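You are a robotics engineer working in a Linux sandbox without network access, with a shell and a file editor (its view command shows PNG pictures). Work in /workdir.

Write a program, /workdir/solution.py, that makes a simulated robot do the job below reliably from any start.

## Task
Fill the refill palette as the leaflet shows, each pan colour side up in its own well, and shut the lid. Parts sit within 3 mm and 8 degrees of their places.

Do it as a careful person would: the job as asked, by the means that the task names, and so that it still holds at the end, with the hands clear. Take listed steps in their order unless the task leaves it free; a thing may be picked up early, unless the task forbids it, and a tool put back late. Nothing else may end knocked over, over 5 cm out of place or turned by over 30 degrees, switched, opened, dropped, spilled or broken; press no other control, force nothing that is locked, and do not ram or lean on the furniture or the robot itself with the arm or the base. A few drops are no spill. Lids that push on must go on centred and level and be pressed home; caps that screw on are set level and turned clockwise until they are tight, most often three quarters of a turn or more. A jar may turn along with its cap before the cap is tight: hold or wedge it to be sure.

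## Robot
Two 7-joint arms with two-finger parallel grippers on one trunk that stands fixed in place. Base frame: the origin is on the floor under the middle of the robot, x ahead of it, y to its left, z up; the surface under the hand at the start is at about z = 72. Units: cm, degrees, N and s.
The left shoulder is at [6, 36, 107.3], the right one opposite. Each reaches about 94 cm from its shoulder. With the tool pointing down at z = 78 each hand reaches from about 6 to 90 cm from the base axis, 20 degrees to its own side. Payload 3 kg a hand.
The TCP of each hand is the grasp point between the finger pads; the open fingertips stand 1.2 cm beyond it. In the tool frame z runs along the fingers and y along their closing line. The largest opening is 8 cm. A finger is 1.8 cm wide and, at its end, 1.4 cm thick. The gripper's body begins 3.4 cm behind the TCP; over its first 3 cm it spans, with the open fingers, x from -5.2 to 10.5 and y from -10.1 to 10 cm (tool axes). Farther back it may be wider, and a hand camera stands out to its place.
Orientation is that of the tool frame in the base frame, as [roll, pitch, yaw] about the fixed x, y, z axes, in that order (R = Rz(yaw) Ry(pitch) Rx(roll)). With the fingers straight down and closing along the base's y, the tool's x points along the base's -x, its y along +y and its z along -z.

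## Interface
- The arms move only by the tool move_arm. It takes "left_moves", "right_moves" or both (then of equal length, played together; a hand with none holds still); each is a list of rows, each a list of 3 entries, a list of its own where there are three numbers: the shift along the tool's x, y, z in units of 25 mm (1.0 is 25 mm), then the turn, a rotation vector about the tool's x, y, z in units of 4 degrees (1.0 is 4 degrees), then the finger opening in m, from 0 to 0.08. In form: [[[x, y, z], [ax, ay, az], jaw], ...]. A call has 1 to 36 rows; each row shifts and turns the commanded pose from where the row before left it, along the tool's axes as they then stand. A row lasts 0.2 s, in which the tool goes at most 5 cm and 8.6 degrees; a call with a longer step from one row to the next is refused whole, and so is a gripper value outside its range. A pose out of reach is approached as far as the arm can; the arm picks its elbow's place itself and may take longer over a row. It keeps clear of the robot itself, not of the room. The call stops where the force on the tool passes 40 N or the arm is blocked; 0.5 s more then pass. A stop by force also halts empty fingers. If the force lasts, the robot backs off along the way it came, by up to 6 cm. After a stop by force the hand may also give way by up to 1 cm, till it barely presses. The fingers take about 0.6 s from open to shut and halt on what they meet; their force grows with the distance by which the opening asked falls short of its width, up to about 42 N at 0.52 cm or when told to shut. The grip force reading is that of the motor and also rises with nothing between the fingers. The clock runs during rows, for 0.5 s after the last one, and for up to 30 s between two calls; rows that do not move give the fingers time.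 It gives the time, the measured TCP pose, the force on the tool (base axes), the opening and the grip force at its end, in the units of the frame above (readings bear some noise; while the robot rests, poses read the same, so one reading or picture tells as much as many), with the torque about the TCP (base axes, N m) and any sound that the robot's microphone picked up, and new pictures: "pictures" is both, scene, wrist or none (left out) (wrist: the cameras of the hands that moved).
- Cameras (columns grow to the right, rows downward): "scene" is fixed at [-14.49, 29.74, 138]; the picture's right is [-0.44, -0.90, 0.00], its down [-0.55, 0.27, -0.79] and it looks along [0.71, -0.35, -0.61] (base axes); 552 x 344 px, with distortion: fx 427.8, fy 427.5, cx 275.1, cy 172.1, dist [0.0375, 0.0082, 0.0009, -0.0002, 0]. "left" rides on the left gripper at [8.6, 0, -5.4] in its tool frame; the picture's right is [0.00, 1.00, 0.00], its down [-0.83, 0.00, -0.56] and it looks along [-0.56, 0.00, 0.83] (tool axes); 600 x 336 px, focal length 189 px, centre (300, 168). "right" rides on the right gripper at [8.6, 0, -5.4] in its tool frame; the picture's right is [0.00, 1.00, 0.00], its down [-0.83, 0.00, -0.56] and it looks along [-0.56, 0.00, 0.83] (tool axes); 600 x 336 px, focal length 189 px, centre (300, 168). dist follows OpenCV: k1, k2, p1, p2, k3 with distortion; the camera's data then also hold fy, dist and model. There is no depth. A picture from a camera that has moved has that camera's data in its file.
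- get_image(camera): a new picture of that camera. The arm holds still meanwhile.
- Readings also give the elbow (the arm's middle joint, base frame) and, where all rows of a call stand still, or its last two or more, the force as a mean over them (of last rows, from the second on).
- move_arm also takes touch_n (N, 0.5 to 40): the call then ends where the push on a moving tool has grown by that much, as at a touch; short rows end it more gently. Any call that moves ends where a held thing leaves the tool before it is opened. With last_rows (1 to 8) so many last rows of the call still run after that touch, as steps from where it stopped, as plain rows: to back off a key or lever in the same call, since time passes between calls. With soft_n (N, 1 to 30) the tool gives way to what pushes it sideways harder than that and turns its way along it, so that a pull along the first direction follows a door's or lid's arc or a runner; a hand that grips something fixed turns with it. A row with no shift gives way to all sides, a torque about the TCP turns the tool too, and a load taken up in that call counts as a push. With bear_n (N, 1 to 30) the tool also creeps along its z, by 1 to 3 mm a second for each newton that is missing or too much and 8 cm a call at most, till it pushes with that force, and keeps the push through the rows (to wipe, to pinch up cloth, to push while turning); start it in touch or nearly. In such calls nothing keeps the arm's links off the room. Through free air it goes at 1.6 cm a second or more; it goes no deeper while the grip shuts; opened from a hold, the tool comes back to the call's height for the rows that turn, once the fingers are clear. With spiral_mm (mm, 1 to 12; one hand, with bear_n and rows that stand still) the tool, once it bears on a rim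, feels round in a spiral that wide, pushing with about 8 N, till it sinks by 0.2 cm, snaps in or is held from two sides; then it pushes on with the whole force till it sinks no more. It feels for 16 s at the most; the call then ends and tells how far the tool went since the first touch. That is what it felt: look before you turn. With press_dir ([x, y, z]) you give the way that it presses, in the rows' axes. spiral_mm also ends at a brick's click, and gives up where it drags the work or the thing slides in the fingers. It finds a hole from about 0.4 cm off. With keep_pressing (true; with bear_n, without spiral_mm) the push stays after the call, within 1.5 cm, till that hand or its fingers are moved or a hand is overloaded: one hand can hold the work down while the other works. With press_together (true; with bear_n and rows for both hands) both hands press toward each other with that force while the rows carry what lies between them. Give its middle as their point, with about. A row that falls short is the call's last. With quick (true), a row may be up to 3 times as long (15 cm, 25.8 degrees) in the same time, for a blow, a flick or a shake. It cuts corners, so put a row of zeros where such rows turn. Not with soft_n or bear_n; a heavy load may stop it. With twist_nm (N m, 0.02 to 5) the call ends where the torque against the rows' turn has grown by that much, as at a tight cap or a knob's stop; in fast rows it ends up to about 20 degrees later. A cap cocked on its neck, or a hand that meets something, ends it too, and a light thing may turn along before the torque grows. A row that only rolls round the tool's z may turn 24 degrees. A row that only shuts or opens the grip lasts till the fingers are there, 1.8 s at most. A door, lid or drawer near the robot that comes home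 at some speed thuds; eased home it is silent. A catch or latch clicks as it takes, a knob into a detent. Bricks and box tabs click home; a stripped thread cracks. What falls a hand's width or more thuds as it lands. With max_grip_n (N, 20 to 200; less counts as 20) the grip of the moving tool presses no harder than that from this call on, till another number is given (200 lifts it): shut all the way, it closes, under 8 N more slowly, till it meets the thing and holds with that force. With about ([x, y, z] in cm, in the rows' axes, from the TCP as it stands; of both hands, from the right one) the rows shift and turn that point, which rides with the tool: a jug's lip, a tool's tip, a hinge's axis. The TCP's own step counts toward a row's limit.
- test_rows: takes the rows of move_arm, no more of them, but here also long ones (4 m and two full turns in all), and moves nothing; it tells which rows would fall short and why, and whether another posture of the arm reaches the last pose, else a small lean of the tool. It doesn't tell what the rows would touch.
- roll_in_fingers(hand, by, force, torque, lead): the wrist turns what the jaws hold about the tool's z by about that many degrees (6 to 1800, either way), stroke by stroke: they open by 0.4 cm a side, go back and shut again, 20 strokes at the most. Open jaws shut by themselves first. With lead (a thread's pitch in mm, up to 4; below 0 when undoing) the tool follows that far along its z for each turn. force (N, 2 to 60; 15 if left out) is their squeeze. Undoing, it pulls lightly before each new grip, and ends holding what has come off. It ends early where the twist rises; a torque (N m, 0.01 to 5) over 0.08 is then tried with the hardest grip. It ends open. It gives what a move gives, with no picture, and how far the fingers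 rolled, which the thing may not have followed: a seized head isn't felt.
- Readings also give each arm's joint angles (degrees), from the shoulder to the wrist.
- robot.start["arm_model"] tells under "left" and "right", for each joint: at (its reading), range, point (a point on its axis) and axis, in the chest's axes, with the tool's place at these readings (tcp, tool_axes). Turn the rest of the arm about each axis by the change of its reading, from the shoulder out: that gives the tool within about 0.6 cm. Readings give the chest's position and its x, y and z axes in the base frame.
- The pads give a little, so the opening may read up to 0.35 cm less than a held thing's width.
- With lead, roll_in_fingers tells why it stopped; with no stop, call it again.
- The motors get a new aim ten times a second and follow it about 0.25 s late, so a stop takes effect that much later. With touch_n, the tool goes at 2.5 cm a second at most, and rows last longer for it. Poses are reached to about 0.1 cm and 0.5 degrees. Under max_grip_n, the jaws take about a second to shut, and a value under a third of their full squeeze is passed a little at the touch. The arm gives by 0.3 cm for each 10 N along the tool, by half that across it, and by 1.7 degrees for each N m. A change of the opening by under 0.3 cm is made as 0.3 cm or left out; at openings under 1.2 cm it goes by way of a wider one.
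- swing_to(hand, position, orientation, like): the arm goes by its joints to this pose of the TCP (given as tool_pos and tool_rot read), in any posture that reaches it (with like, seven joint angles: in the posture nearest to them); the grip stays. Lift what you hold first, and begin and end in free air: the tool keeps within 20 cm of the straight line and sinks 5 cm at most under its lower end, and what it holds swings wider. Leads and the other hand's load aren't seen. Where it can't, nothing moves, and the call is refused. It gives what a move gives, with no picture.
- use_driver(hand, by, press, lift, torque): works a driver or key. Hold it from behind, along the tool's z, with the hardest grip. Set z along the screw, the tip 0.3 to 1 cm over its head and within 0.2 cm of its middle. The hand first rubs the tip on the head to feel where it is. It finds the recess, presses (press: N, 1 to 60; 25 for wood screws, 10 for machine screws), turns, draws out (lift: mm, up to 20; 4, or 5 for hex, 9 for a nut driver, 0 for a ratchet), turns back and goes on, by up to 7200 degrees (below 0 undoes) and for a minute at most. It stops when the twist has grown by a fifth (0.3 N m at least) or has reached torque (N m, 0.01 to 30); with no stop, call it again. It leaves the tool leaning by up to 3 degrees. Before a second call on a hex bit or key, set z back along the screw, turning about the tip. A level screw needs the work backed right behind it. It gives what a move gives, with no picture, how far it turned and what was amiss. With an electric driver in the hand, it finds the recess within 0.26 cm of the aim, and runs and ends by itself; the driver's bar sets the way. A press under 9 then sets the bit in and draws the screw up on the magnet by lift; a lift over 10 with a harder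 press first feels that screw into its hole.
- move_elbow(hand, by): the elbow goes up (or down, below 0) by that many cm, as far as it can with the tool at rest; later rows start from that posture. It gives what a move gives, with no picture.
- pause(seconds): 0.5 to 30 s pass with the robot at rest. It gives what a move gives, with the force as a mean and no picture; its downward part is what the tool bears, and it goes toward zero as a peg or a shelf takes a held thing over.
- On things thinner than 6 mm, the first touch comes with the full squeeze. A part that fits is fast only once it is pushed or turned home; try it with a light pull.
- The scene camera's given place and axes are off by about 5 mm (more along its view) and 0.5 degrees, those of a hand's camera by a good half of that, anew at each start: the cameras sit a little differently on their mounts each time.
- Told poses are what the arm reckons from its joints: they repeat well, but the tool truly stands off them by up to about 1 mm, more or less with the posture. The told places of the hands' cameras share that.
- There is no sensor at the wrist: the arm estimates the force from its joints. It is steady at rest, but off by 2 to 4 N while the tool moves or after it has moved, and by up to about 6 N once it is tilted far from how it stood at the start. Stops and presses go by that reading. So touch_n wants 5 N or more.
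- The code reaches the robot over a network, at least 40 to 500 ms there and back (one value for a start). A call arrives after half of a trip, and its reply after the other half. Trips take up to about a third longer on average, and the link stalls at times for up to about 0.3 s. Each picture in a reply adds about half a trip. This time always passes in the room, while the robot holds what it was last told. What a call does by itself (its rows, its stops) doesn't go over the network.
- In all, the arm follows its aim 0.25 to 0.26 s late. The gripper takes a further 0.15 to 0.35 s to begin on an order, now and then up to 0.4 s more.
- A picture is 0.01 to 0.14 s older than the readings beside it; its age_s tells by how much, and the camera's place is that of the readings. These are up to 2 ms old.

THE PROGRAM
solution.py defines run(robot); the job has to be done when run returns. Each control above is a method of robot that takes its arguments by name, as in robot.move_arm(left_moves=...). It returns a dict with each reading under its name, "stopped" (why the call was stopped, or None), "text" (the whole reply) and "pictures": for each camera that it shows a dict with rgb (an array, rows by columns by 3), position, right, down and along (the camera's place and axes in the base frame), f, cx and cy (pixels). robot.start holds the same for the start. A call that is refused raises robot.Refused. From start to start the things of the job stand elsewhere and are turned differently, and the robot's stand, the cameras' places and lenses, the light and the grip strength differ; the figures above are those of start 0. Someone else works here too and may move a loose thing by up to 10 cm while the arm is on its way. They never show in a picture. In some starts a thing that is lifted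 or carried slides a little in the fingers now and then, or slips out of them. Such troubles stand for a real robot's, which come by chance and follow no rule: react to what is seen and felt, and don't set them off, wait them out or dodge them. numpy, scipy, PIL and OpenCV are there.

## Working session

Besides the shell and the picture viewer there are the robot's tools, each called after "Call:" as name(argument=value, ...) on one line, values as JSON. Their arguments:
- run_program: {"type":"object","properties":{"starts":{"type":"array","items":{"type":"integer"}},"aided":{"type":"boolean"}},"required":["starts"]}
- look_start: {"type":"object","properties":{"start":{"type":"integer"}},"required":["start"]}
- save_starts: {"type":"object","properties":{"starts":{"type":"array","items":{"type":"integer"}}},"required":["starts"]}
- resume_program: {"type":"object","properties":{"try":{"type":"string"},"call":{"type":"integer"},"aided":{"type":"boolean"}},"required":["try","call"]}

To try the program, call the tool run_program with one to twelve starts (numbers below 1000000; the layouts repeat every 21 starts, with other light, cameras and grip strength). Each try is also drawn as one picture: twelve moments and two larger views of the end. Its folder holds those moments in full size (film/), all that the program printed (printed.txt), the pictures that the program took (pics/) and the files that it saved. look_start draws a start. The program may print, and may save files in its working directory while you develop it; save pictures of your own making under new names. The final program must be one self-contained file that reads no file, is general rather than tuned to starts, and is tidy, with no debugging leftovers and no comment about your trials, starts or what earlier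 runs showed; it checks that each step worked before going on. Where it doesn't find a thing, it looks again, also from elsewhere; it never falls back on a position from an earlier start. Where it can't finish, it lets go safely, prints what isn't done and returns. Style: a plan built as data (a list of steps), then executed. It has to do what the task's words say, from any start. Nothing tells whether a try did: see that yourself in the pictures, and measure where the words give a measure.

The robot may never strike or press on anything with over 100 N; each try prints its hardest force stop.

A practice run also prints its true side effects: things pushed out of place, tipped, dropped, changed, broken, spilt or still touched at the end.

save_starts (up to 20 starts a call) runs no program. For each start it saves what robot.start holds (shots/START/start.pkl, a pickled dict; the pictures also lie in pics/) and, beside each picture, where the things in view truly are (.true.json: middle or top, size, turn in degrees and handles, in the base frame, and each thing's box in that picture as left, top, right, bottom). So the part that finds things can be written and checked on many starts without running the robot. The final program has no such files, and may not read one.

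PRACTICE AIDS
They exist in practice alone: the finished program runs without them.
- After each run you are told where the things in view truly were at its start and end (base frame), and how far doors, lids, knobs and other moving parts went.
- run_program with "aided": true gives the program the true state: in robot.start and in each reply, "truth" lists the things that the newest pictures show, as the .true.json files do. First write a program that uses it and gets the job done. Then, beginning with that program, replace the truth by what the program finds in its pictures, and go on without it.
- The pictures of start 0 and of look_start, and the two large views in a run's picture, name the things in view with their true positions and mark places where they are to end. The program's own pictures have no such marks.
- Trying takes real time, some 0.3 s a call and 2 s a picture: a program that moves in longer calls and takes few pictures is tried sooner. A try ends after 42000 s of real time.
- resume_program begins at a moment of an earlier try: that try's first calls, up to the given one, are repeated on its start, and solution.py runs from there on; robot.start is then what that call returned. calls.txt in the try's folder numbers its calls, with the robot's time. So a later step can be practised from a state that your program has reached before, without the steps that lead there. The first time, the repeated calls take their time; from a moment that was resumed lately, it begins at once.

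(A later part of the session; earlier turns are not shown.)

```bash
cd /workdir && ls && wc -l src/* && cat src/p7*
```

```text
build.py
cal0.py
cal1.py
dev0.py
devtail.py
e1.py
e2.py
e3.py
e4.py
e5.py
ev
lg
lib0.py
lint.py
mc.py
mc2.py
mkworlds.py
pics
rs
runs
shots
sim.py
sol_keep.py
solution.py
sq
src
src_c10a
src_c10b
src_c3
src_c5a
src_c6a
src_c6b
src_c7a
src_c7b
src_c8a
src_c8b
src_c9a
src_c9b
start0
sub.py
t1.py
t10.py
t11.py
t12.py
t13.py
t14.py
t15.py
t16.py
t17.py
t18.py
t19.py
t2.py
t20.py
t21.py
t22.py
t23.py
t24.py
t25.py
t26.py
t27.py
t28.py
t29.py
t3.py
t30.py
t31.py
t32.py
t33.py
t34.py
t35.py
t36.py
t37.py
t38.py
t39.py
t4.py
t40.py
t41.py
t42.py
t43.py
t44.py
t45.py
t46.py
t47.py
t48.py
t49.py
t5.py
t50.py
t6.py
t7.py
t8.py
t9.py
v
vis0.py
x1.py
x2.py
x3.py
x4.py
x5.py
x6.py
xdrop.py
xflip.py
xres.py
   231 src/p1.py
   510 src/p2.py
   253 src/p3.py
   111 src/p4.py
   243 src/p5.py
   317 src/p6.py
   312 src/p7.py
   179 src/p8.py
  2156 total
    # ---------------------------------------------------------- choosing moves

    def picks(self, well, spot, hand, grip, skew=0.0, lid=None):
        """The poses at which a hand can take a part from a spot, and their costs."""
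        poses = grip.poses(spot, headings_on(well.shape.period, spot[3] + skew))
        load = grip.load(STICK) if well.shape is STICK and skew else ()    # it swings round as the jaws shut
        costs = grasp_costs(hand, poses, self.obstacles(hand, well, lid), opening_for(well.shape, skew), load)
        return poses[np.isfinite(costs)], costs[np.isfinite(costs)]

    def seatings(self, well, lid=None):
        """The ways to set a part into its well; the fingers come down on the sides where its neighbours leave room."""
        spot, moves = self.well_spot(well), []
        headings = headings_on(180, spot[3] + (0 if well.shape is STICK else 90))
        for hand in self.hands:
            for rank, grip in enumerate(SEATING_GRIPS):
                poses = grip.poses(spot, headings)
                costs = grasp_costs(hand, poses, self.obstacles(hand, well, lid, tray=False), opening_for(well.shape))
                moves += [Move(cost + 0.8 * rank + 4 * (hand is not self.active), hand, grip, 0.0, None, pose)
                          for pose, cost in zip(poses, costs) if np.isfinite(cost)]
        return sorted(moves, key=lambda move: move.cost)

    def upendings(self, well, lid=None):
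        """The ways to stand an upside-down pan on its edge at a free place."""
        grip, places, moves = TURNING_GRIPS[well.shape], self.free_places(well), []
        for hand in self.hands:
            boxes, best = self.obstacles(hand, well, lid), []
            for heading in headings_on(30, 0):
                poses = grip.upended(well.shape, places, heading)
                costs = grasp_costs(hand, poses, boxes, opening_for(well.shape)) + 4 * (hand is not self.active)
                costs += apart_all(poses, self.loose[well]) / 8 + np.maximum(6 - self.inland(poses), 0) / 2
                best += [Move(costs[k], hand, grip, 0.0, None, poses[k]) for k in np.argsort(costs)[:1]]
            moves += sorted(best, key=lambda move: move.cost)[:3]
        return sorted((move for move in moves if np.isfinite(move.cost)), key=lambda move: move.cost)

    def endings(self, well, lid=None):
        """The ways in which a part's next move may end, the best first."""
        return self.upendings(well, lid) if well in self.inverted else self.seatings(well, lid)

    def direct_move(self, well, spot, endings, lid=None):
        """The best way to take a part from a spot straight to one of these endings; None if there is none."""
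        best = None
        for ending in endings:
            if best is not None and ending.cost + 2.4 > best.cost:
                break
            for pose, cost in zip(*self.picks(well, spot, ending.hand, ending.grip, lid=lid)):
                cost += ending.cost + abs(pose[3] - ending.target[3]) / 60
                if best is None or cost < best.cost:
                    best = replace(ending, cost=cost, source=pose)
        return best

    def fetchings(self, well, lid=None):
        """The ways to take a part from where it lies, whatever the hand's lean, the best first."""
        grips, skews = FETCH_GRIPS, SKEWS[well.shape]
        if self.astray(well):
            grips, skews = STRAY_GRIPS, skews[:3]
        return sorted((Move(cost + abs(grip.tilt) / 12 + abs(skew) ** 0.5 / 2 + 20 * abs(grip.bite - FETCH_BITE),
                            hand, grip, skew, pose, None)
                       for hand in self.hands for grip in grips for skew in skews
                       for pose, cost in zip(*self.picks(well, self.loose[well], hand, grip, skew, lid))),
                      key=lambda move: move.cost)

    def drawings(self, well, lid=None):
        """The ways to draw a part into the open, or nearer, under the shut fingertips, the best first."""
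        spot, moves = self.loose[well], []
        rim = to_world(at_height(spot, TABLE + 0.5), outline(well.shape.half, well.shape is ROUND)[0])
        for hand, way in product(self.hands, turned("z", spot[3] + np.arange(0, 360, 30))[..., 0]):
            boxes, shifts = self.obstacles(hand, well, lid), np.linspace(ORIGIN, STROKE * way, 6)
            gaps = np.min([box.distance(rim + shifts[:, None]).min(1) for box in boxes], 0)
            inland = np.minimum(self.inland(spot[:3] + shifts), 0)
            if gaps.min() < min(gaps[0], 0.5) - 0.1 or inland[-1] < inland[0] - 1.5:
                continue
            rest = 3 * (max(3 - gaps[-1], 0) + max(apart(spot[:3] + shifts[-1], hand.shoulder) - 80, 0)) - inland[-1]
            for grip in DRAWING_GRIPS[:3 if well.shape is STICK else None]:
                starts = grip.poses(spot[:3] + 0.72 * way, headings_on(0, spot[3]))
                ends = starts + (*shifts[-1], 0, 0)
                costs = rest + abs(grip.tilt) / 12 + np.maximum(*(grasp_costs(hand, poses, boxes, 0.0)
                                                                  for poses in (starts, ends)))
                moves += [Move(costs[k], hand, grip, 0.0, starts[k], ends[k]) for k in np.flatnonzero(costs < np.inf)]
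        return sorted(moves, key=lambda move: move.cost)

    def rakings(self, well):
        """The ways to reach a pan with the tip of an applicator, the best first."""
        spot, moves = self.loose[well], []
        for hand, grip, slope, turn, beyond in product(self.hands, RAKING_GRIPS, (17, 10), (0, -20, 20), (0.7, 0, -0.7)):
            heading = bearing(spot[:3] - hand.shoulder) + turn
            start = grip.raking(spot_in(np.r_[spot[:3], heading], (beyond, 0), spot[2]), slope)
            cost = grasp_costs(hand, np.array([start, grip.raked(start)]), self.obstacles(hand), 1.0).max()
            moves.append(Move(cost + abs(turn) / 20 - slope / 4 - 4 * beyond, hand, grip, 0.0, None, start))
        return sorted((move for move in moves if np.isfinite(move.cost)), key=lambda move: move.cost)

    def free_places(self, well):
        """Places on the table with room for a part and the fingers, the nearest to that part first."""
        places = grid(WORK_HALF, 2.0).reshape(-1, 2) + WORK_MIDDLE
        places = places[self.inland(places) > 1.0]
        places = np.c_[places, np.full(len(places), TABLE + well.shape.height)]
        boxes = self.obstacles(self.active, well) + [tab_lane(self.palette)] * (self.lid < STEEP)
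        room = np.min([box.distance(places) for box in boxes], 0)
        places = places[room > max(well.shape.half[0] + 1.0, 3.6)]
        return places[np.argsort(np.linalg.norm(places - self.loose[well][:3], axis=1))]

    def staging_move(self, well, endings, lid):
        """The best way to move an awkward part to a place from which it can go on."""
        places, best = self.free_places(well), None
        for fetching in self.fetchings(well)[:4]:
            hand, grip = fetching.hand, fetching.grip
            turns = np.array([0, -20, 20, -40, 40, -70, 70])
            poses = grip.poses(places[:, None], fetching.source[3] + turns).reshape(-1, 5)
            costs = grasp_costs(hand, poses, self.obstacles(hand, well), opening_for(well.shape, fetching.skew))
            costs += fetching.cost + effort(fetching.source, poses) / 6 + apart_all(poses, self.palette) / 8
            order = np.argsort(costs)
            for k in np.r_[order[:240:6], order[240::30]]:
                if not costs[k] + 5 < (np.inf if best is None else best.cost):
                    break
                spot = np.r_[places[k // len(turns)], poses[k, 3] - DIAGONAL * (fetching.skew == DIAGONAL)]
                onward = self.direct_move(well, spot, endings, lid)
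                cost = costs[k] + onward.cost - endings[0].cost + 2.6 if onward else np.inf
                if cost < (np.inf if best is None else best.cost):
                    best = replace(fetching, cost=cost, target=poses[k])
        return best

    # ---------------------------------------------------------- handling parts

    def sight_part(self, hand, well, move):
        """Look at a part from its hover. Returns the pose at which to grip it."""
        expected = self.loose[well]
        spot = fit_part(hand.look(), well.shape, expected, 0.7, 10.0, well in self.inverted, sides=1.85)
        if spot is None:
            self.lose(well, expected)
            raise Trouble("it was not where it had been")
        self.loose[well] = spot
        pose = move.grip.poses(spot, move.source[3] + wrap(spot[3] - expected[3], well.shape.period))
        if np.isinf(grasp_costs(hand, pose[None], self.obstacles(hand, well), opening_for(well.shape, move.skew))):
            raise Trouble("it lay otherwise than it had seemed")
        return pose

    def take(self, well, move):
        """Grip a part and lift it."""
        hand, shape, astray = move.hand, well.shape, self.astray(well)
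        opening = opening_for(shape, move.skew)
        self.go(hand, raised(move.source), opening)
        pose = move.source if astray else self.sight_part(hand, well, move)
        spot = self.loose[well]
        hand.lead(raised(pose, 1.0))
        hand.settle(raised(pose, 1.0), 0.12)
        if hand.straight(pose, 0.3, touch_n=GUARD):
            hand.straight(raised(hand.pose, 0.15))
        if astray or hand.pose[2] < pose[2] + move.grip.bite - 0.2:
            hand.set_jaws(0.0)
        diagonal = move.skew == DIAGONAL
        width = 2 * shape.half[1] * (1.38 if diagonal else 1)
        if abs(hand.width - width + 0.05) > 0.3:
            hand.mishaps.append(pose)
            hand.set_jaws(opening)
            self.lose(well, spot)
            raise Trouble("the fingers did not get it squarely")
        log('held', hand.from_world(spot), hand.pose - pose)  #DBG
        hand.hold = Hold(well, move, hand.from_world(spot) * [1, 0, 1, 0] - [0, 0, 0, DIAGONAL * diagonal])
        hand.lead(raised(pose, LIFT))

    def put_down(self, hand, pose):
        """Lower the held part till it touches the table, and let go. Returns where its top's middle then was."""
        self.go(hand, raised(pose, LIFT), but=hand.hold.well)
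        if not hand.straight(raised(pose, 1.0), touch_n=GUARD):
            hand.straight(raised(pose, -0.2), 0.16, touch_n=6)
        spot = hand.to_world(hand.hold.spot)
        log('put', hand.pose - pose, spot)  #DBG
        hand.let_go(hand.width + 1.1, 0.2)
        return spot

    def set_down(self, hand, pose):
        """Put the held part flat on the table."""
        well = hand.hold.well
        spot = self.put_down(hand, pose)
        self.loose[well] = at_height(spot, TABLE + well.shape.height)
        if spot[2] > self.loose[well][2] + 0.4:
            self.lose(well, spot)

    def stage(self, well, lid, endings=None):
        """Move a part to a handier place on the table: in the fingers if they get around it, or else by drawing it."""
        spot, tools = self.loose[well], [other for other in self.loose if other.shape is STICK]
        endings = endings or self.endings(well, lid)
        if move := self.staging_move(well, endings, lid):
            log('STAGE', well.name, move.hand.name, move.grip, move.skew, move.source, move.target, move.cost)  #DBG
            self.take(well, move)
            self.set_down(move.hand, move.target)
        elif endings and (moves := self.drawings(well)):
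            self.draw(well, moves[0])
        elif endings and tools and well.shape is not STICK and (moves := self.rakings(well)):
            self.rake(well, tools, moves)
        else:
            self.survey()
            self.lose(well, spot)
            raise Trouble(f"no hand can get at the {well.name}")

    def draw(self, well, move):
        """Draw a part along the table under the shut fingertips."""
        log('DRAW', well.name, move.hand.name, move.grip, move.source, move.target, move.cost)  #DBG
        hand, stroke = move.hand, move.target - move.source
        self.go(hand, raised(move.source), 0.0)
        hand.straight(raised(move.source, 0.7), touch_n=GUARD)
        hand.straight(raised(move.source, -0.25), 0.14, touch_n=5)
        log('touch', hand.pose - move.source)  #DBG
        if self.astray(well) or hand.pose[2] < move.source[2] + 0.17:
            hand.straight(hand.pose + stroke, 0.4, bear_n=5, press_dir=(-hand.axes[2]).tolist())
        hand.mishaps.append(move.source)    # should the part have stayed, the next try goes otherwise
        self.lose(well, self.loose[well] + stroke[:4])
        hand.straight(raised(hand.pose))

    def rake(self, well, tools, rakings):
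        """Draw a pan nearer with the tip of an applicator, or first lay an applicator ready for that."""
        for tool in tools:
            if move := self.direct_move(tool, self.loose[tool], rakings):
                log('RAKE', well.name, tool.name, move.hand.name, move.grip, move.source, move.target, move.cost)  #DBG
                hand, end = move.hand, move.grip.raked(move.target)
                self.take(tool, move)
                self.go(hand, raised(move.target, 2.0), but=tool)
                self.lose(well, self.loose[well])
                hand.mishaps.append(move.target)
                for pose in (move.target, end, raised(end, 2.0)):
                    hand.lead(pose, 0.3)
                return self.set_down(hand, move.source)
        self.stage(tools[0], self.lid, rakings)

    def turn_over(self, well, move):
        """Stand an upside-down pan on its edge and topple it onto its underside."""
        log('TURN', well.name, move.hand.name, move.grip, move.source, move.target, move.cost)  #DBG
        self.take(well, move)
        underside = self.put_down(move.hand, move.target)
        self.topple(well, np.r_[to_world(underside, (-well.shape.height / 2, 0))[:2],
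                                TABLE + 2 * well.shape.half[0], underside[3]])

    def topple(self, well, spot, turns=(0,)):
        """Push over a pan that stands on its edge with its top at a spot, along the yaw or so far turned from it."""
        self.lose(well, spot)
        pan, options = Box.standing(spot, (well.shape.height / 2, well.shape.half[0])), []
        for hand, grip, turn in product(self.hands, TOPPLING_GRIPS, turns):
            tops = to_world(spot + (0, 0, 0, turn), [(-3.3, 0), (1.2, 0)])
            starts, ends = (grip.poses(top, headings_on(90, spot[3])) for top in tops)
            costs = np.maximum(grasp_costs(hand, starts, self.obstacles(hand) + [pan], 0.0),
                               grasp_costs(hand, ends, self.obstacles(hand), 0.0))
            costs += grip.tilt / 8 + effort(hand.pose, starts) / 15 + np.maximum(6 - self.inland(tops[1:]), 0)
            options += [(cost, hand, start, end) for cost, start, end in zip(costs, starts, ends)]
        cost, hand, start, end = min(options, key=lambda option: option[0])
        log('TOPPLE', spot, hand.name, start, end, cost)  #DBG
        if np.isinf(cost):
            raise Trouble("no hand can topple it")
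        self.go(hand, raised(start), 0.0, more=[pan])
        hand.lead(start, touch_n=GUARD)
        hand.straight(end, 0.4, touch_n=GUARD)
        hand.straight(raised(hand.pose))

    def sits(self, view, well):
        """Whether this view shows a part in the middle of the well."""
        self.place_palette([view], well)
        top = self.well_spot(well)
        seen = fit_part(view, well.shape, top, 0.5)
        log('sits', well.name, seen is not None and (to_local(top, seen), seen[3] - top[3]))  #DBG
        return seen is not None and apart(seen, top) < 0.17

    def leeway(self, hand, well):
        """How far the hand gives way along the fingers' line, so that they open clear of a seated neighbour."""
        offsets = [(self.well_spot(other) - self.well_spot(well))[:3] @ hand.axes for other in self.seated]
        return -0.1 * sum(np.sign(y) for x, y, _ in offsets if abs(x) < 1.5 and abs(y) < 4.5)

    def seat(self, well, move):
        """Take a part to its well and set it in."""
        log('SEAT', well.name, move.hand.name, move.grip, move.source, move.target, move.cost)  #DBG
        hand, shape = move.hand, well.shape
        self.take(well, move)
        self.go(hand, raised(move.target, LIFT + TABLE - FLOOR), but=well)
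        if self.seated >= set(CHIPPED) - {well}:    # the last chip shows under the part only from higher up
            hand.lead(raised(move.target))
        view = hand.sight_held()
        palette = fit_palette(view, self.palette, self.seated, well)
        if palette is None:
            self.find_palette_again([view])
            raise Trouble("the palette is not where it was")
        self.palette = at_height(palette, FLOOR)
        top, held = self.well_spot(well, palette), hand.hold.spot
        pose = np.r_[0, 0, 0, hand.pose[3] + wrap(top[3] - hand.to_world(held)[3], shape.period), hand.pose[4]]
        pose[:3] = top[:3] - tool_axes(pose) @ held[:3]
        smoothly = hand.feel_into_well(pose)
        opening = 2 * shape.half[1] + {SQUARE: 0.22, ROUND: 0.3, STICK: 0.8}[shape]
        hand.let_go(opening, 0.1, self.leeway(hand, well))
        self.lose(well, top)
        if smoothly and self.sits(hand.look(), well):
            self.note_seated(well)

    def fill(self, well):
        """Bring one part into its well, by way of other places if need be."""
        for _ in range(14):
            if well not in {*self.loose, *self.lost, *self.seated}:
                self.lose(well, self.palette)
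            sought = [other for other in self.lost if self.searches[other] < SEARCHES]
            strays = [other for other in self.loose if self.astray(other)]
            if sought:
                self.find_again(sought[0])
            elif well in self.lost:
                raise Trouble(f"the {well.name} is not to be seen")
            elif strays:
                self.stage(strays[0], self.lid_open)
            elif well in self.seated:
                return
            elif self.lid < self.lid_open - 2:
                self.open_lid()
            elif move := self.direct_move(well, self.loose[well], self.endings(well)):
                (self.turn_over if well in self.inverted else self.seat)(well, move)
            elif self.handiest_lid(well) < self.lid_open:
                self.clear_behind_lid(well)
            else:
                self.stage(well, self.lid)
        raise Trouble("it does not get nearer to its well")
```

```bash
cd /workdir && cat src/p6*
```

```text
# --------------------------------------------------------------------- the job

# Where the left hand takes its first pictures, above everything on the table.
SURVEY = np.array([(38, 20, 102, 180, 20), (38, -4, 102, 180, 20), (56, -4, 102, 160, 20), (58, 16, 102, 100, 15),
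                   (72, 26, 102, 10, 32), (82, 6, 102, -15, 32), (76, -12, 102, -30, 32)], float)
SURVEY_SHIFTS = np.array([(0, 0, 0, 0, 0), (-4, 5, 0, 25, 0), (-3, -3, 1, -20, 0)])   # to look from elsewhere
WORK_MIDDLE, WORK_HALF = np.array([58.0, 8.0]), np.array([38.0, 44.0])
TIPPED = 55.0    # the lid's angle while parts are fetched from behind it
LOWERED = 16.0   # how far it is pushed down for parts that the hand has to reach over it for
STEEP = 48.0     # under this angle the lid sinks onto its catch, and only leaning fingers lift it
SEARCHES = 6     # how often a lost part is looked for
ARM_MOUNT = Box.spanning(ORIGIN, LEVEL, (-10, -55, 60), (19, 55, 74.5))
RESTING_ARM = [((-5, -12, 74), (17, 12, 112)), ((0, -12, 112), (42, 12, 150))]
UNSEEN = Box.spanning(ORIGIN, LEVEL, (20, -80, TABLE), (130, 80, 98.5))


class Job:
    def __init__(self, robot):
        self.robot = robot
        self.hands = [Hand("left", robot), Hand("right", robot)]
        self.active = self.hands[0]
        self.palette = self.lid = self.light = self.leaflet = None
        self.lid_open = 0.0
        self.clutter = []
        self.loose = {}      # well -> spot of its part
        self.lost = {}       # well -> where its part was before it was lost from sight
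        self.searches = Counter()
        self.inverted = set()   # wells whose loose part lies upside down
        self.seated = set()
        self.surveys = 0
        self.safe_places = np.zeros((0, 2))   # places that are known to be on the table

    # ------------------------------------------------------------ moving about

    def well_spot(self, well, palette=None):
        """Where the top of a seated part is."""
        palette = self.palette if palette is None else palette
        return spot_in(palette, well.place, palette[2] + well.shape.height)

    def astray(self, well):
        """Whether a loose part rests on something other than the bare table."""
        return well in self.loose and self.loose[well][2] > TABLE + well.shape.height + 0.01

    def tray_boxes(self, exact=False):
        """The tray as one block or, for fingers that have to come down on it, piece by piece."""
        if exact:
            return [Box.standing(at_height(self.palette, DECK - 0.25), TRAY)] + [
                part_box(well, self.well_spot(well) - (0, 0, 0.25, 0)) for well in self.seated]
        return [Box.standing(at_height(self.palette, FLOOR + 1.0 if self.seated else DECK), TRAY)]

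    def flat_boxes(self):
        return self.tray_boxes() + [part_box(well, spot) for well, spot in self.loose.items()]

    def obstacles(self, hand, but=None, lid=None, tray=True):
        """All that a hand has to keep clear of, `but` one well's part."""
        other = -hand.side
        boxes = [WALL, ARM_MOUNT] + [Box.spanning((0, other * 35, 0), LEVEL, low, high) for low, high in RESTING_ARM]
        if self.lid is None:
            return boxes + [UNSEEN]
        boxes += self.clutter + [part_box(well, spot) for well, spot in self.loose.items() if well is not but]
        if lid is not False:
            boxes += lid_boxes(self.palette, self.lid if lid is None else lid)
        return boxes + self.upright() + (self.tray_boxes(self.astray(but)) if tray else [])

    def inland(self, points):
        """How far points lie inside the piece of the table that things are known to stand on."""
        known = [self.safe_places, to_world(self.palette, TRAY * [(1, 1), (1, -1), (-1, 1), (-1, -1)])[:, :2]]
        if self.leaflet is not None:
            known.append(to_world(self.leaflet, [(side * (LEAFLET_WIDTH / 2 - 3), 0) for side in (-1, 1)])[:, :2])
        sides = ConvexHull(np.vstack(known)).equations
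        return -(points[:, :2] @ sides[:, :2].T + sides[:, 2]).max(1)

    def go(self, hand, pose, opening=None, but=None, more=()):
        """Bring a hand to a pose, with the other one at rest; its jaws travel at the narrower of their openings."""
        if hand is not self.active:
            self.active.travel(self.active.rest, [*self.obstacles(self.active), *more])
            self.active = hand
        change = 0.0 if opening is None else opening - hand.jaw
        if change < -0.2:
            hand.set_jaws(opening)
        hand.travel(pose, [*self.obstacles(hand, but), *more], self.inland)
        if change > 0.2:
            hand.set_jaws(opening)

    def raise_hands(self):
        for hand in sorted(self.hands, key=lambda hand: hand.pose[0]):
            hand.lead(np.r_[hand.pose[:2], max(hand.pose[2], 110), hand.pose[3:]], 3.0)
            hand.travel(hand.rest, [WALL, UNSEEN])

    # ----------------------------------------------------------------- looking

    def vantages(self, hand, target, distances, tilts=(0, 15, 30)):
        """Free poses from which a hand's camera sees the target, past the lid if that can be."""
        headings = np.arange(-120, 420, 15)
        poses = np.vstack([looking(target, headings, tilt, distance) for distance in distances for tilt in tilts])
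        room, slack = hand.check(poses, self.obstacles(hand), (8.0, 3.0))
        cameras = poses[:, :3] + tool_axes(poses) @ CAMERA
        sight = lid_box(self.palette, self.lid).distance(np.linspace(target[:3], cameras, 40)[3:]).min(0)
        free = (room > 2.2) & (slack > 5) & (poses[:, 2] > TABLE + 5)
        return poses[free & (sight > 1.0) if (free & (sight > 1.0)).sum() > 8 else free]

    def look_around(self, target, count, distances=(17, 21, 26)):
        """Views of a target from headings that lie apart, taken with the working hand if it can."""
        options = [(hand, self.vantages(hand, target, distances))
                   for hand in sorted(self.hands, key=lambda hand: hand is not self.active)]
        hand, poses = max(options, key=lambda option: min(len(np.unique(option[1][:, 3] % 360)), 10))
        views, headings = [], []
        while len(poses) and len(views) < count:
            alike = sum(np.maximum(80 - np.abs(wrap(poses[:, 3] - heading)), 0) for heading in headings)
            pose = poses[np.argmin(effort(hand.pose, poses) / 2 + poses[:, 2] + poses[:, 4] / 2 + alike / 2)]
            self.go(hand, pose, 8.0)
            views.append(hand.look())
            headings.append(pose[3])
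            poses = poses[np.abs(wrap(poses[:, 3] - pose[3])) > 20]
        if not views:
            raise Trouble("no hand gets a view of it")
        return views

    def calibrate_hand(self, hand, views=()):
        """Find how a hand's camera sits, from near views of the palette at headings far apart."""
        views = list(views)
        poses = self.vantages(hand, self.palette, (16, 19, 23, 28), (0, 15))
        if len(poses):
            low, high = poses[:, 3].min(), poses[:, 3].max()
            spare = max(high - low - 200, 0) / 2
            wanted = sorted(np.linspace(low + spare, high - spare, 4), reverse=hand.pose[3] > (low + high) / 2)
            for heading in wanted:
                self.go(hand, poses[np.argmin(np.abs(poses[:, 3] - heading) / 3 + poses[:, 2])], 8.0)
                views.append(hand.look())
        result = calibrate(views, self.palette, hand.mount, self.seated)
        log('calibrate', hand.name, result)  #DBG
        if result is None:
            raise Trouble("the palette's chips do not show")
        self.palette, hand.mount = result
        hand.calibrated = True
        return views

    def calibrate_right_hand(self):
        self.find_palette_again(self.look_around(self.palette, 1))
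        self.calibrate_hand(self.hands[1])

    def upright(self):
        """The leaflet, as a list of boxes."""
        return [] if self.leaflet is None else [leaflet_box(self.leaflet, 20.0)]

    def sight_parts(self, views):
        """Finds on the table; what only shows through the lid's pane counts for less."""
        finds = []
        for lid, discount in (([lid_box(self.palette, self.lid)], 0), (lid_boxes(self.palette, self.lid)[1:], 0.15)):
            clear = [view.without(self.upright() + lid) for view in views]
            finds += [replace(find, score=find.score - discount)
                      for find in search_parts(clear, WORK_MIDDLE, WORK_HALF, self.light)]
        solid = self.upright() + self.tray_boxes() + [ARM_MOUNT]
        return [find for find in finds if min(box.distance(find.spot[:3]) for box in solid) > 0.4]

    def note_lid(self, views):
        lid = find_lid(views, self.palette, self.light)
        if lid is None:
            raise Trouble("the lid is not to be seen")
        self.lid, self.lid_open = lid, max(lid, self.lid_open)

    def take_stock(self, views, earlier):
        """Work out from these views where the lid, the leaflet, the loose parts and other things stand.

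        Parts that were seen `earlier` and do not show now may be covered, so they keep their places.
        """
        self.light = tray_light(views, self.palette)
        self.note_lid(views)
        self.leaflet = find_leaflet([view.without(lid_boxes(self.palette, self.lid)[1:]) for view in views],
                                    self.light, self.palette)
        odd = {well: spot for well, spot in self.loose.items() if well in self.inverted or self.astray(well)}
        finds = [find for find in self.sight_parts(views) if all(apart(find.spot, spot) > 1.9 for spot in odd.values())]
        found = assign_parts(finds, [well for well in WELLS if well not in {*self.seated, *odd}], self.loose)
        self.loose = {well: find.spot for well, find in found.items()}
        self.loose = {well: spot for well, spot in earlier.items() if not self.taken(spot)} | odd | self.loose
        self.lost = {well: place for well, place in self.lost.items() if well not in found}
        known = self.flat_boxes() + self.upright() + [lid_box(self.palette, self.lid)]
        self.clutter = find_clutter([view.without(known) for view in views], self.light, self.flat_boxes())
        sure = [find.spot[:2] for find in found.values() if find.score > 0.25]
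        self.safe_places = np.vstack([self.safe_places, *sure])
        log('found', self.palette, self.lid, self.leaflet, len(self.clutter), {w.name[:3]: (f.spot.round(1).tolist(), round(f.score, 2), round(f.mismatch(w.colour), 2)) for w, f in found.items()})  #DBG

    def survey(self):
        """Find the palette, its lid, the parts and what else stands on the table."""
        hand, views, earlier = self.hands[0], [], self.loose
        self.surveys += 1
        for pose in SURVEY + SURVEY_SHIFTS[(self.surveys - 1) % len(SURVEY_SHIFTS)]:
            self.go(hand, pose, 8.0)
            views.append(hand.look())
        palette, fit = spot_palette(views, WORK_MIDDLE, WORK_HALF - 12, range(0, 360, 3), self.seated)
        log('survey', palette, fit)  #DBG
        if fit < 0.5:
            raise Trouble("the palette is not to be seen")
        self.palette = spot_palette(views, palette, (1, 1), palette[3] + np.arange(-2, 2.1, 0.5), self.seated)[0]
        self.take_stock(views, earlier)
        for spot in sorted(self.loose.values(), key=lambda spot: -apart(spot, hand.shoulder)):
            if apart(spot, hand.shoulder) > 70 and all(apart(spot, view.position) > 17 for view in views):
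                outward = unit(spot[:2] - hand.shoulder[:2])
                pose = np.r_[hand.shoulder[:2] + 86 * outward, 102, bearing(outward), 32]
                if hand.check(pose, self.obstacles(hand), 8.0)[0] > 2:
                    self.go(hand, pose)
                    views.append(hand.look())
        if not hand.calibrated:
            views = self.calibrate_hand(hand, views)
        keep('survey', views)  #DBG
        self.take_stock(views, earlier)

    def find_palette_again(self, views, reach=12):
        turns = np.arange(-3 * reach, 3 * reach + 1, 2)
        palette, fit = spot_palette(views, self.palette, (reach, reach), self.palette[3] + turns, self.seated)
        log('palette again', palette, palette - self.palette, fit)  #DBG
        if fit < 0.5:
            raise Trouble("the palette is not to be seen")
        if apart(palette, self.palette) > 0.4 or abs(palette[3] - self.palette[3]) > 2:
            self.palette = palette

    def unhidden(self, views):
        return [view.without(self.upright() + lid_boxes(self.palette, self.lid)[1:]) for view in views]

    def place_palette(self, views, well):
        """Take up small shifts of the palette from near views. Returns whether it showed about where it was."""
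        fits = [fit for view in views if (fit := fit_palette(view, self.palette, self.seated, well)) is not None]
        if fits:
            self.palette = at_height(np.mean(fits, 0), FLOOR)
        return bool(fits)

    def in_well(self, well, spot, highest):
        """Whether a pan's spot and the height of its highest edge are those of a seated one."""
        top = self.well_spot(well)
        return well.shape is not STICK and apart(spot, top) < 0.3 and top[2] - 0.45 < spot[2] <= highest < top[2] + 0.3

    def shows_seated(self, views, well):
        """Whether at least two of these views show a part lying level on the floor of its well."""
        top = self.well_spot(well)
        views = [view for view in views if view.shows(top)]
        if well.shape is STICK:    # a tip that rides on the slot's end shows by the shift rather than by the slant
            shifts = [to_local(top, fit)[:2] for view in views if (fit := fit_part(view, STICK, top, 0.7)) is not None]
            log('seated?', well.name, np.ravel(np.transpose(shifts)), len(shifts) > 1 and bool((np.abs(np.median(shifts, 0)) < (0.19, 0.26)).all()))  #DBG
            return len(shifts) > 1 and bool((np.abs(np.median(shifts, 0)) < (0.19, 0.26)).all())
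        log('seated finds', well.name, [(round(f.score, 2), round(f.mismatch(well.colour), 2)) for f in search_parts(views, top, (0.5, 0.5), self.light, FLOOR, (well.shape,))] if views else None)  #DBG
        if len(views) < 2 or not any(find.passes_for(well) for find in search_parts(
                views, top, (0.5, 0.5), self.light, FLOOR, (well.shape,))):
            return False
        spot, highest, fit = fit_askew(views, well.shape, top)
        log('seated?', well.name, to_local(self.well_spot(well), spot), highest - self.well_spot(well)[2], fit, len(views), fit > 0.4 and self.in_well(well, spot, highest))  #DBG
        return fit > 0.4 and self.in_well(well, spot, highest)

    def locate(self, views, well, middle, half):
        """Take note of a part that may lie on anything, either way up, within `half` of `middle`, if it shows."""
        shape = well.shape
        finds = [find for base in (TABLE, FLOOR, DECK, FLOOR + 1.0)
                 for find in search_parts(views, middle, (half, half), self.light, base, (shape,))
                 if base == TABLE or min(box.distance(find.spot[:3]) for box in self.flat_boxes()) < 2.0]
        flaws = {find: find.mismatch(well.colour) for find in finds if find.passes_for(well)}
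        flaws |= {find: 0.25 for find in finds if find.is_tin() and shape is not STICK}
        best, most = None, 0.33
        unknown = [find for find in flaws if not self.taken(find.spot)]
        for find in sorted(unknown, key=lambda find: flaws[find] - find.score)[:8]:
            inverted = not find.passes_for(well)
            spot, highest, fit = fit_askew(views, shape, find.spot, inverted)
            log('candidate', inverted, find.spot, find.score, flaws[find], find.shine, spot, highest, fit)  #DBG
            ground = FLOOR if (np.abs(to_local(self.palette, spot)[:2]) < TRAY).all() else TABLE
            if fit - flaws[find] / 2 > most and spot[2] > ground + shape.height - 0.45 and not self.taken(spot):
                best, most = (spot, highest, inverted), fit - flaws[find] / 2
        if best:
            self.note_part(well, *best)

    def taken(self, spot):
        """Whether a known part lies at a spot."""
        known = [*self.loose.values(), *map(self.well_spot, self.seated)]
        return any(apart(spot, other) < 0.9 and spot[2] < other[2] + 0.45 for other in known)

    def note_part(self, well, spot, highest, inverted):
        """Take note of a part as seated, as level on the table, or as astray."""
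        log('FOUND', well.name, spot, highest, inverted)  #DBG
        level = TABLE + well.shape.height
        del self.lost[well]
        if inverted:
            self.inverted.add(well)
        if self.in_well(well, spot, highest) and not inverted:
            self.seated.add(well)
        elif highest < level + 0.45:
            self.loose[well] = at_height(spot, level)
        else:
            self.loose[well] = at_height(spot, max(spot[2], level + 0.1))

    def note_seated(self, well):
        del self.lost[well]
        self.seated.add(well)

    def lose(self, well, place):
        self.loose.pop(well, None)
        self.seated.discard(well)
        self.inverted.discard(well)
        self.lost[well], self.searches[well] = place, 0

    def find_again(self, well):
        """Look for a lost part, each time in another way: where it was, all over the table, on the tray."""
        lap, way = divmod(self.searches[well], 3)
        self.searches[well] += 1
        if way == 1:
            return self.survey()
        place, count, half = (self.palette, 4, 17) if way else (self.lost[well], 3, 13)
        views = self.look_around(place, count + lap, (24, 30) if lap else (17, 21, 26))
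        if not self.place_palette(views, well) and all(view.shows(self.palette) for view in views):
            self.find_palette_again(views, 4)
            self.place_palette(views, well)
        views, half = self.unhidden(views), half + 7 * lap
        standing, score = max((search_standing(views, well.shape, place, half, self.light, base)
                               for base in (TABLE, FLOOR, DECK)), key=lambda result: result[1])
        log('standing', standing, score)  #DBG
        if self.shows_seated(views, well):
            self.note_seated(well)
        elif score > 0.62 and well.shape is not STICK:
            self.topple(well, standing, (0, 180))
        else:
            self.locate(views, well, place, half)
```

```bash
cd /workdir && cat src/p8* && grep -n "def search_standing" -A45 src/p2.py && grep -n "def find_clutter" -A40 src/p2.py
```

```text
    # ----------------------------------------------------------------- the lid

    def lid_way(self, angle):
        """The cost, the hand and the poses of the best way to lead the lid to an angle."""
        yaw, now = self.palette[3], self.lid
        first = now + 7 * (angle < now)
        angles = np.linspace(first, angle, int(abs(first - angle) / 3) + 2)
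        if now < min(angle, STEEP):
            ways = [((STEEP - slant) / 3, lid_pushes(self.palette, angles, heading, slant))
                    for heading in headings_on(180, yaw + 90) for slant in (STEEP, STEEP - 7, STEEP - 14)]
        else:
            ways = [(abs(wrap(heading - yaw - 90, 180)) / 30, lid_pushes(self.palette, angles, heading))
                    for heading in headings_on(0, yaw)]
        if now < angle:
            before = np.r_[turned("z", yaw) @ (0, -1.8, 0), 0, 0]
            ways = [(cost, np.vstack([poses[0] + before, poses[0] + before / 2, poses])) for cost, poses in ways]
        options = []
        for hand in self.hands:
            at_first, later = self.obstacles(hand), self.obstacles(hand, lid=False, tray=False)
            for cost, poses in ways:
                cost += max(*grasp_costs(hand, poses[:1], at_first, 0.0), *grasp_costs(hand, poses[::3], later, 0.0))
                options.append((cost + 3 * (hand is not self.active), hand, poses))
        return min(options, key=lambda option: option[0])

    def push_lid(self, angle):
        """Lead the lid to an angle with the shut fingertips, which then still touch it."""
        cost, hand, poses = self.lid_way(angle)
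        log('PUSH', self.lid, angle, hand.name, cost, poses[0], poses[-1])  #DBG
        if np.isinf(cost):
            raise Trouble("no hand can get at the lid")
        self.go(hand, raised(poses[0]), 0.0)
        hand.lead(poses[0], touch_n=GUARD)
        hand.play(poses[1:], touch_n=15)
        self.lid = angle
        return hand, poses

    def leave_lid(self, hand, away):
        """Take the fingers off the lid and see how it stands."""
        hand.straight(hand.pose + away)
        hand.straight(raised(hand.pose, HOVER + 1))
        middle = (lid_box(self.palette, self.lid).middle + self.palette[:3]) / 2
        views = self.look_around(np.maximum(middle, (-np.inf, -np.inf, DECK + 3)), 2, (26, 32))
        self.find_palette_again(self.unhidden(views), 4)
        self.note_lid(views)
        log('lid now', self.lid)  #DBG

    def swing_lid(self, angle):
        hand, poses = self.push_lid(angle)
        self.leave_lid(hand, np.r_[unit(poses[-2, :2] - poses[-1, :2]), 0, 0, 0])
        if abs(max(self.lid, LOWERED) - angle) > 6:
            raise Trouble("the lid did not follow")

    def open_lid(self):
        """Bring the lid a stage further up, or else take away a part that keeps the fingers from its tab."""
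        angle = TIPPED if self.lid < STEEP else self.lid_open
        gaps = {well: tab_lane(self.palette).distance(to_world(spot, outline(well.shape.half)[0])).min()
                for well, spot in self.loose.items()}
        if min(gaps.values(), default=np.inf) < 2 and np.isinf(self.lid_way(angle)[0]):
            self.stage(min(gaps, key=gaps.get), self.lid_open)
        else:
            self.swing_lid(angle)

    def handiest_lid(self, well):
        """The lid's angle at which a part is best fetched; the lid is not moved for a small gain."""
        costs = {self.lid_open: 0, TIPPED: 4, LOWERED: 20}
        for ways in (self.fetchings, self.drawings):
            totals = {lid: cost + moves[0].cost for lid, cost in costs.items() if (moves := ways(well, lid))}
            if totals:
                return min(totals, key=totals.get)
        return self.lid_open

    def clear_behind_lid(self, due):
        """Tip the lid forward and fetch out the part that is due, and others that the lid keeps the hands from."""
        lids = {well: self.handiest_lid(well) for well, spot in self.loose.items() if well is due
                or to_local(self.palette, spot)[1] > 0 and not self.direct_move(well, spot, self.endings(well))}
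        for lid in (TIPPED, LOWERED):
            wells = [well for well in lids if lids[well] == lid]
            if wells:
                self.swing_lid(lid)
            for well in wells:
                if well is due or self.staging_move(well, self.endings(well, self.lid_open), self.lid_open):
                    self.stage(well, self.lid_open)

    def shut_lid(self):
        """Ease the lid down and press it home."""
        clicks = {hand: hand.clicks for hand in self.hands}
        hand, poses = self.push_lid(0.0)
        for force in (16, 34):
            hand.straight(raised(poses[-1], -2.2), 0.1, touch_n=force)
            if hand.clicks > clicks[hand]:
                break
        self.leave_lid(hand, np.zeros(5))
        if self.lid > 3:
            raise Trouble("the lid did not stay shut")
        if hand.clicks == clicks[hand]:
            raise Trouble("its catch did not click")

    # -------------------------------------------------------- checks and mishaps

    def inspect(self):
        """See that every part lies in its well, and fill again what does not."""
        views = self.look_around(self.palette, 4)
        self.find_palette_again(views)
        views = self.unhidden(views)
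        self.place_palette(views, WELLS[len(WELLS) // 2])
        for well in WELLS:
            if well in self.seated and not self.shows_seated(views, well):
                self.lose(well, self.well_spot(well))
        for well in WELLS:
            self.fill(well)

    def recover(self):
        """Get the working hand free and empty, and if in doubt see how things stand, so that a step can begin anew."""
        hand = self.active
        if hand.pose[2] < TABLE + HOVER + 1:
            hand.straight(raised(hand.pose, HOVER - 0.5))
        if hand.hold:
            move = hand.hold.move
            self.set_down(hand, move.target if self.astray(hand.hold.well) else move.source)
        if hand.in_doubt and self.lid is not None:
            hand.in_doubt = False
            self.survey()

    def withdraw(self):
        self.recover()
        self.go(self.active, self.active.rest, 8.0)


# -------------------------------------------------------------------- the plan


@dataclass(frozen=True)
class Step:
    aim: str
    action: object
    arguments: tuple = ()
    tries: int = 4
    needs: str = ""    # the aim of the step without which this one makes no sense


RAISE, FIND, CHECK = "raise the hands", "find the palette and its parts", "see every part in its well"
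PLAN = [
    Step(RAISE, Job.raise_hands),
    Step(FIND, Job.survey, needs=RAISE),
    Step("calibrate the right hand's camera", Job.calibrate_right_hand, tries=2, needs=FIND),
    *[Step(f"set the {well.name} into its well", Job.fill, (well,), tries=7, needs=FIND) for well in WELLS],
    Step(CHECK, Job.inspect, tries=5, needs=FIND),
    Step("shut the lid", Job.shut_lid, needs=CHECK),
    Step("take the hands away", Job.withdraw),
]


def attempt(job, step):
    """Work at a step until it holds. Returns None, or what kept it from being done."""
    reason = None
    for _ in range(step.tries):
        try:
            if reason or job.active.hold:
                job.recover()
            step.action(job, *step.arguments)
            return None
        except (Trouble, job.robot.Refused) as trouble:
            reason = str(trouble)
            log('TROUBLE', step.aim, reason)  #DBG
            if isinstance(trouble, Slipped):
                job.lose(trouble.well, trouble.place)
    return reason


def run(robot):
    job = Job(robot)
    keep('job', job)  #DBG
    undone = {}
    for step in PLAN:
        reason = "an earlier step is not done" if step.needs in undone else attempt(job, step)
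        if reason:
            undone[step.aim] = reason
    print("\n".join(f"Not done: {aim} ({reason})." for aim, reason in undone.items())
          or "The palette is filled and its lid is shut.")
323:def search_standing(views, shape, middle, half, light, base):
324-    """The clearest strip of bare tin that could be the top of a pan on its edge: its spot, and its score."""
325-    step = 0.15
326-    field = grid((half, half), step) + middle[:2]
327-    colours = np.array([view.colours(np.dstack([field, np.full(field.shape[:2], base + 2 * shape.half[0] - 0.1)]))
328-                        for view in views]) / light
329-    red, yellow = np.moveaxis(np.abs(chroma(colours)), -1, 0)
330-    tin = np.clip((0.085 - red) / 0.05, 0, 1) * (yellow < 0.2) * (colours.mean(-1) > 60)
331-    hidden = ndimage.maximum_filter(np.isnan(tin), (1, 15, 15))
332-    best = None, 0.0
333-    for yaw in range(0, 180, 10):
334-        across, along = np.moveaxis(np.abs(grid((1.65, 1.65), step) @ turned("z", yaw)[:2, :2]), -1, 0)
335-        strip, flanks = (along < 1.0) & (across < 0.35), (along < 1.0) & (np.abs(across - 0.95) < 0.25)
336-        scores = [cv2.filter2D(image, -1, strip / strip.sum() - flanks / flanks.sum()) for image in np.nan_to_num(tin)]
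337-        score = np.where(hidden, 1, scores).min(0) * ((~hidden).sum(0) > 2)
338-        at = np.unravel_index(score.argmax(), score.shape)
339-        if score[at] > best[1]:
340-            best = np.array([*field[at], base + 2 * shape.half[0], yaw]), float(score[at])
341-    return best
342-
343-
344-def find_lid(views, palette, light):
345-    """The lid's angle, from the green of its frame; None where the frame does not show."""
346-    along = np.linspace(0, 1, 24)[:, None]
347-    x, y = TRAY[0] - 0.2, 0.2 - LID_LENGTH
348-    bars = np.vstack([np.add(a, along * np.subtract(b, a)) for a, b in (
349-        ((-x, y), (x, y)), ((-x, y / 3), (-x, y)), ((x, y / 3), (x, y)))])
350-    frame = np.vstack([np.c_[bars, np.full(len(bars), depth)] for depth in (0.15, 0.45, 0.75)])
351-    angles = np.arange(-4, 135, 0.5)
352-    hinge, axes = lid_frame(palette, angles)
353-    colours = np.concatenate([view.colours(hinge + frame @ axes.transpose(0, 2, 1)) for view in views], 1)
354-    green = np.clip(0.2 - chroma(colours / light)[..., 0] / 0.2, 0, 1)
355-    score = np.nansum(green, 1) / (np.isfinite(green).sum(1) + 20)
356-    log('lid', score.max(), np.median(score), angles[score.argmax()])  #DBG
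357-    if score.max() < 0.15 + 2 * np.median(score):
358-        return None
359-    weight = np.maximum(score - 0.8 * score.max(), 0) * (np.abs(angles - angles[score.argmax()]) < 6)
360-    return float(angles @ weight / weight.sum())
361-
362-
363-def find_leaflet(views, light, palette):
364-    """The spot of the leaflet's foot, where pale paper rises from the ruddy table; None without one."""
365-    edge = LEAFLET_WIDTH / 2
366-    rim = np.array([(x, 0, 0, -1) for x in np.linspace(1 - edge, edge - 1, 16)]
367-                   + [(side * edge, y, side, 0) for side in (-1, 1) for y in (2, 5, 8, 11, 14)])
368-
404:def find_clutter(views, light, known):
405-    """Boxes around strongly coloured things that stand on the table, other than the `known` boxes."""
406-    step = 0.5
407-    field = grid((45, 55), step) + (65, 5)
408-    table = median(chroma(mosaic(views, np.dstack([field, np.full(field.shape[:2], TABLE)])) / light).reshape(-1, 2))
409-    boxes, solid = [], np.ones(field.shape[:2], bool)
410-    for z in TABLE + np.arange(1.2, 17, 1.5):
411-        points = np.dstack([field, np.full(field.shape[:2], z)])
412-        hues = np.array([chroma(view.colours(points) / light) - table for view in views])
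413-        shown = np.isfinite(hues[..., 0])
414-        odd = shown & ndimage.maximum_filter((hues > 0.2).any(-1), (1, 3, 3))
415-        borne = ndimage.binary_dilation(solid, iterations=3)
416-        solid = borne & (odd.sum(0) >= np.maximum(3, 0.85 * shown.sum(0)))
417-        for box in known:
418-            solid &= box.distance(points * [1, 1, 0] + [0, 0, TABLE]) > 1.0
419-        labels, count = ndimage.label(solid)
420-        for label in range(1, count + 1):
421-            cells = field[labels == label].astype(np.float32)
422-            if len(cells) >= 3:
423-                (x, y), size, yaw = cv2.minAreaRect(cells)
424-                boxes.append(Box(np.array([x, y, z]), turned("z", yaw), np.r_[np.array(size) / 2 + 0.2, 1.3]))
425-    return boxes
426-
427-
428-def assign_parts(finds, wells, known):
429-    """For each well the find that is its part, where there is a likely one; `known` spots decide close calls."""
430-    kept = []
431-    for find in sorted(finds, key=lambda find: -find.score):
432-        plausible = min(find.mismatch(well.colour) for well in WELLS if well.shape is find.shape) < 0.6
433-        if plausible and all(apart(find.spot, other.spot) > 1.9 for other in kept):
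434-            kept.append(find)
435-    cost = np.full((len(wells), len(kept) + len(wells)), 0.18)
436-    for i, well in enumerate(wells):
437-        for j, find in enumerate(kept):
438-            familiar = well in known and apart(known[well], find.spot) < 1.5
439-            cost[i, j] = find.mismatch(well.colour) - find.score - 0.15 * familiar if find.shape is well.shape else 9
440-    return {wells[i]: kept[j] for i, j in zip(*linear_sum_assignment(cost)) if j < len(kept)}
441-
442-
443-def fit_handle(view, spot, reach, swing):
444-    """The outline of an applicator's handle, whose dark flank and end make it seem larger toward the camera."""
```

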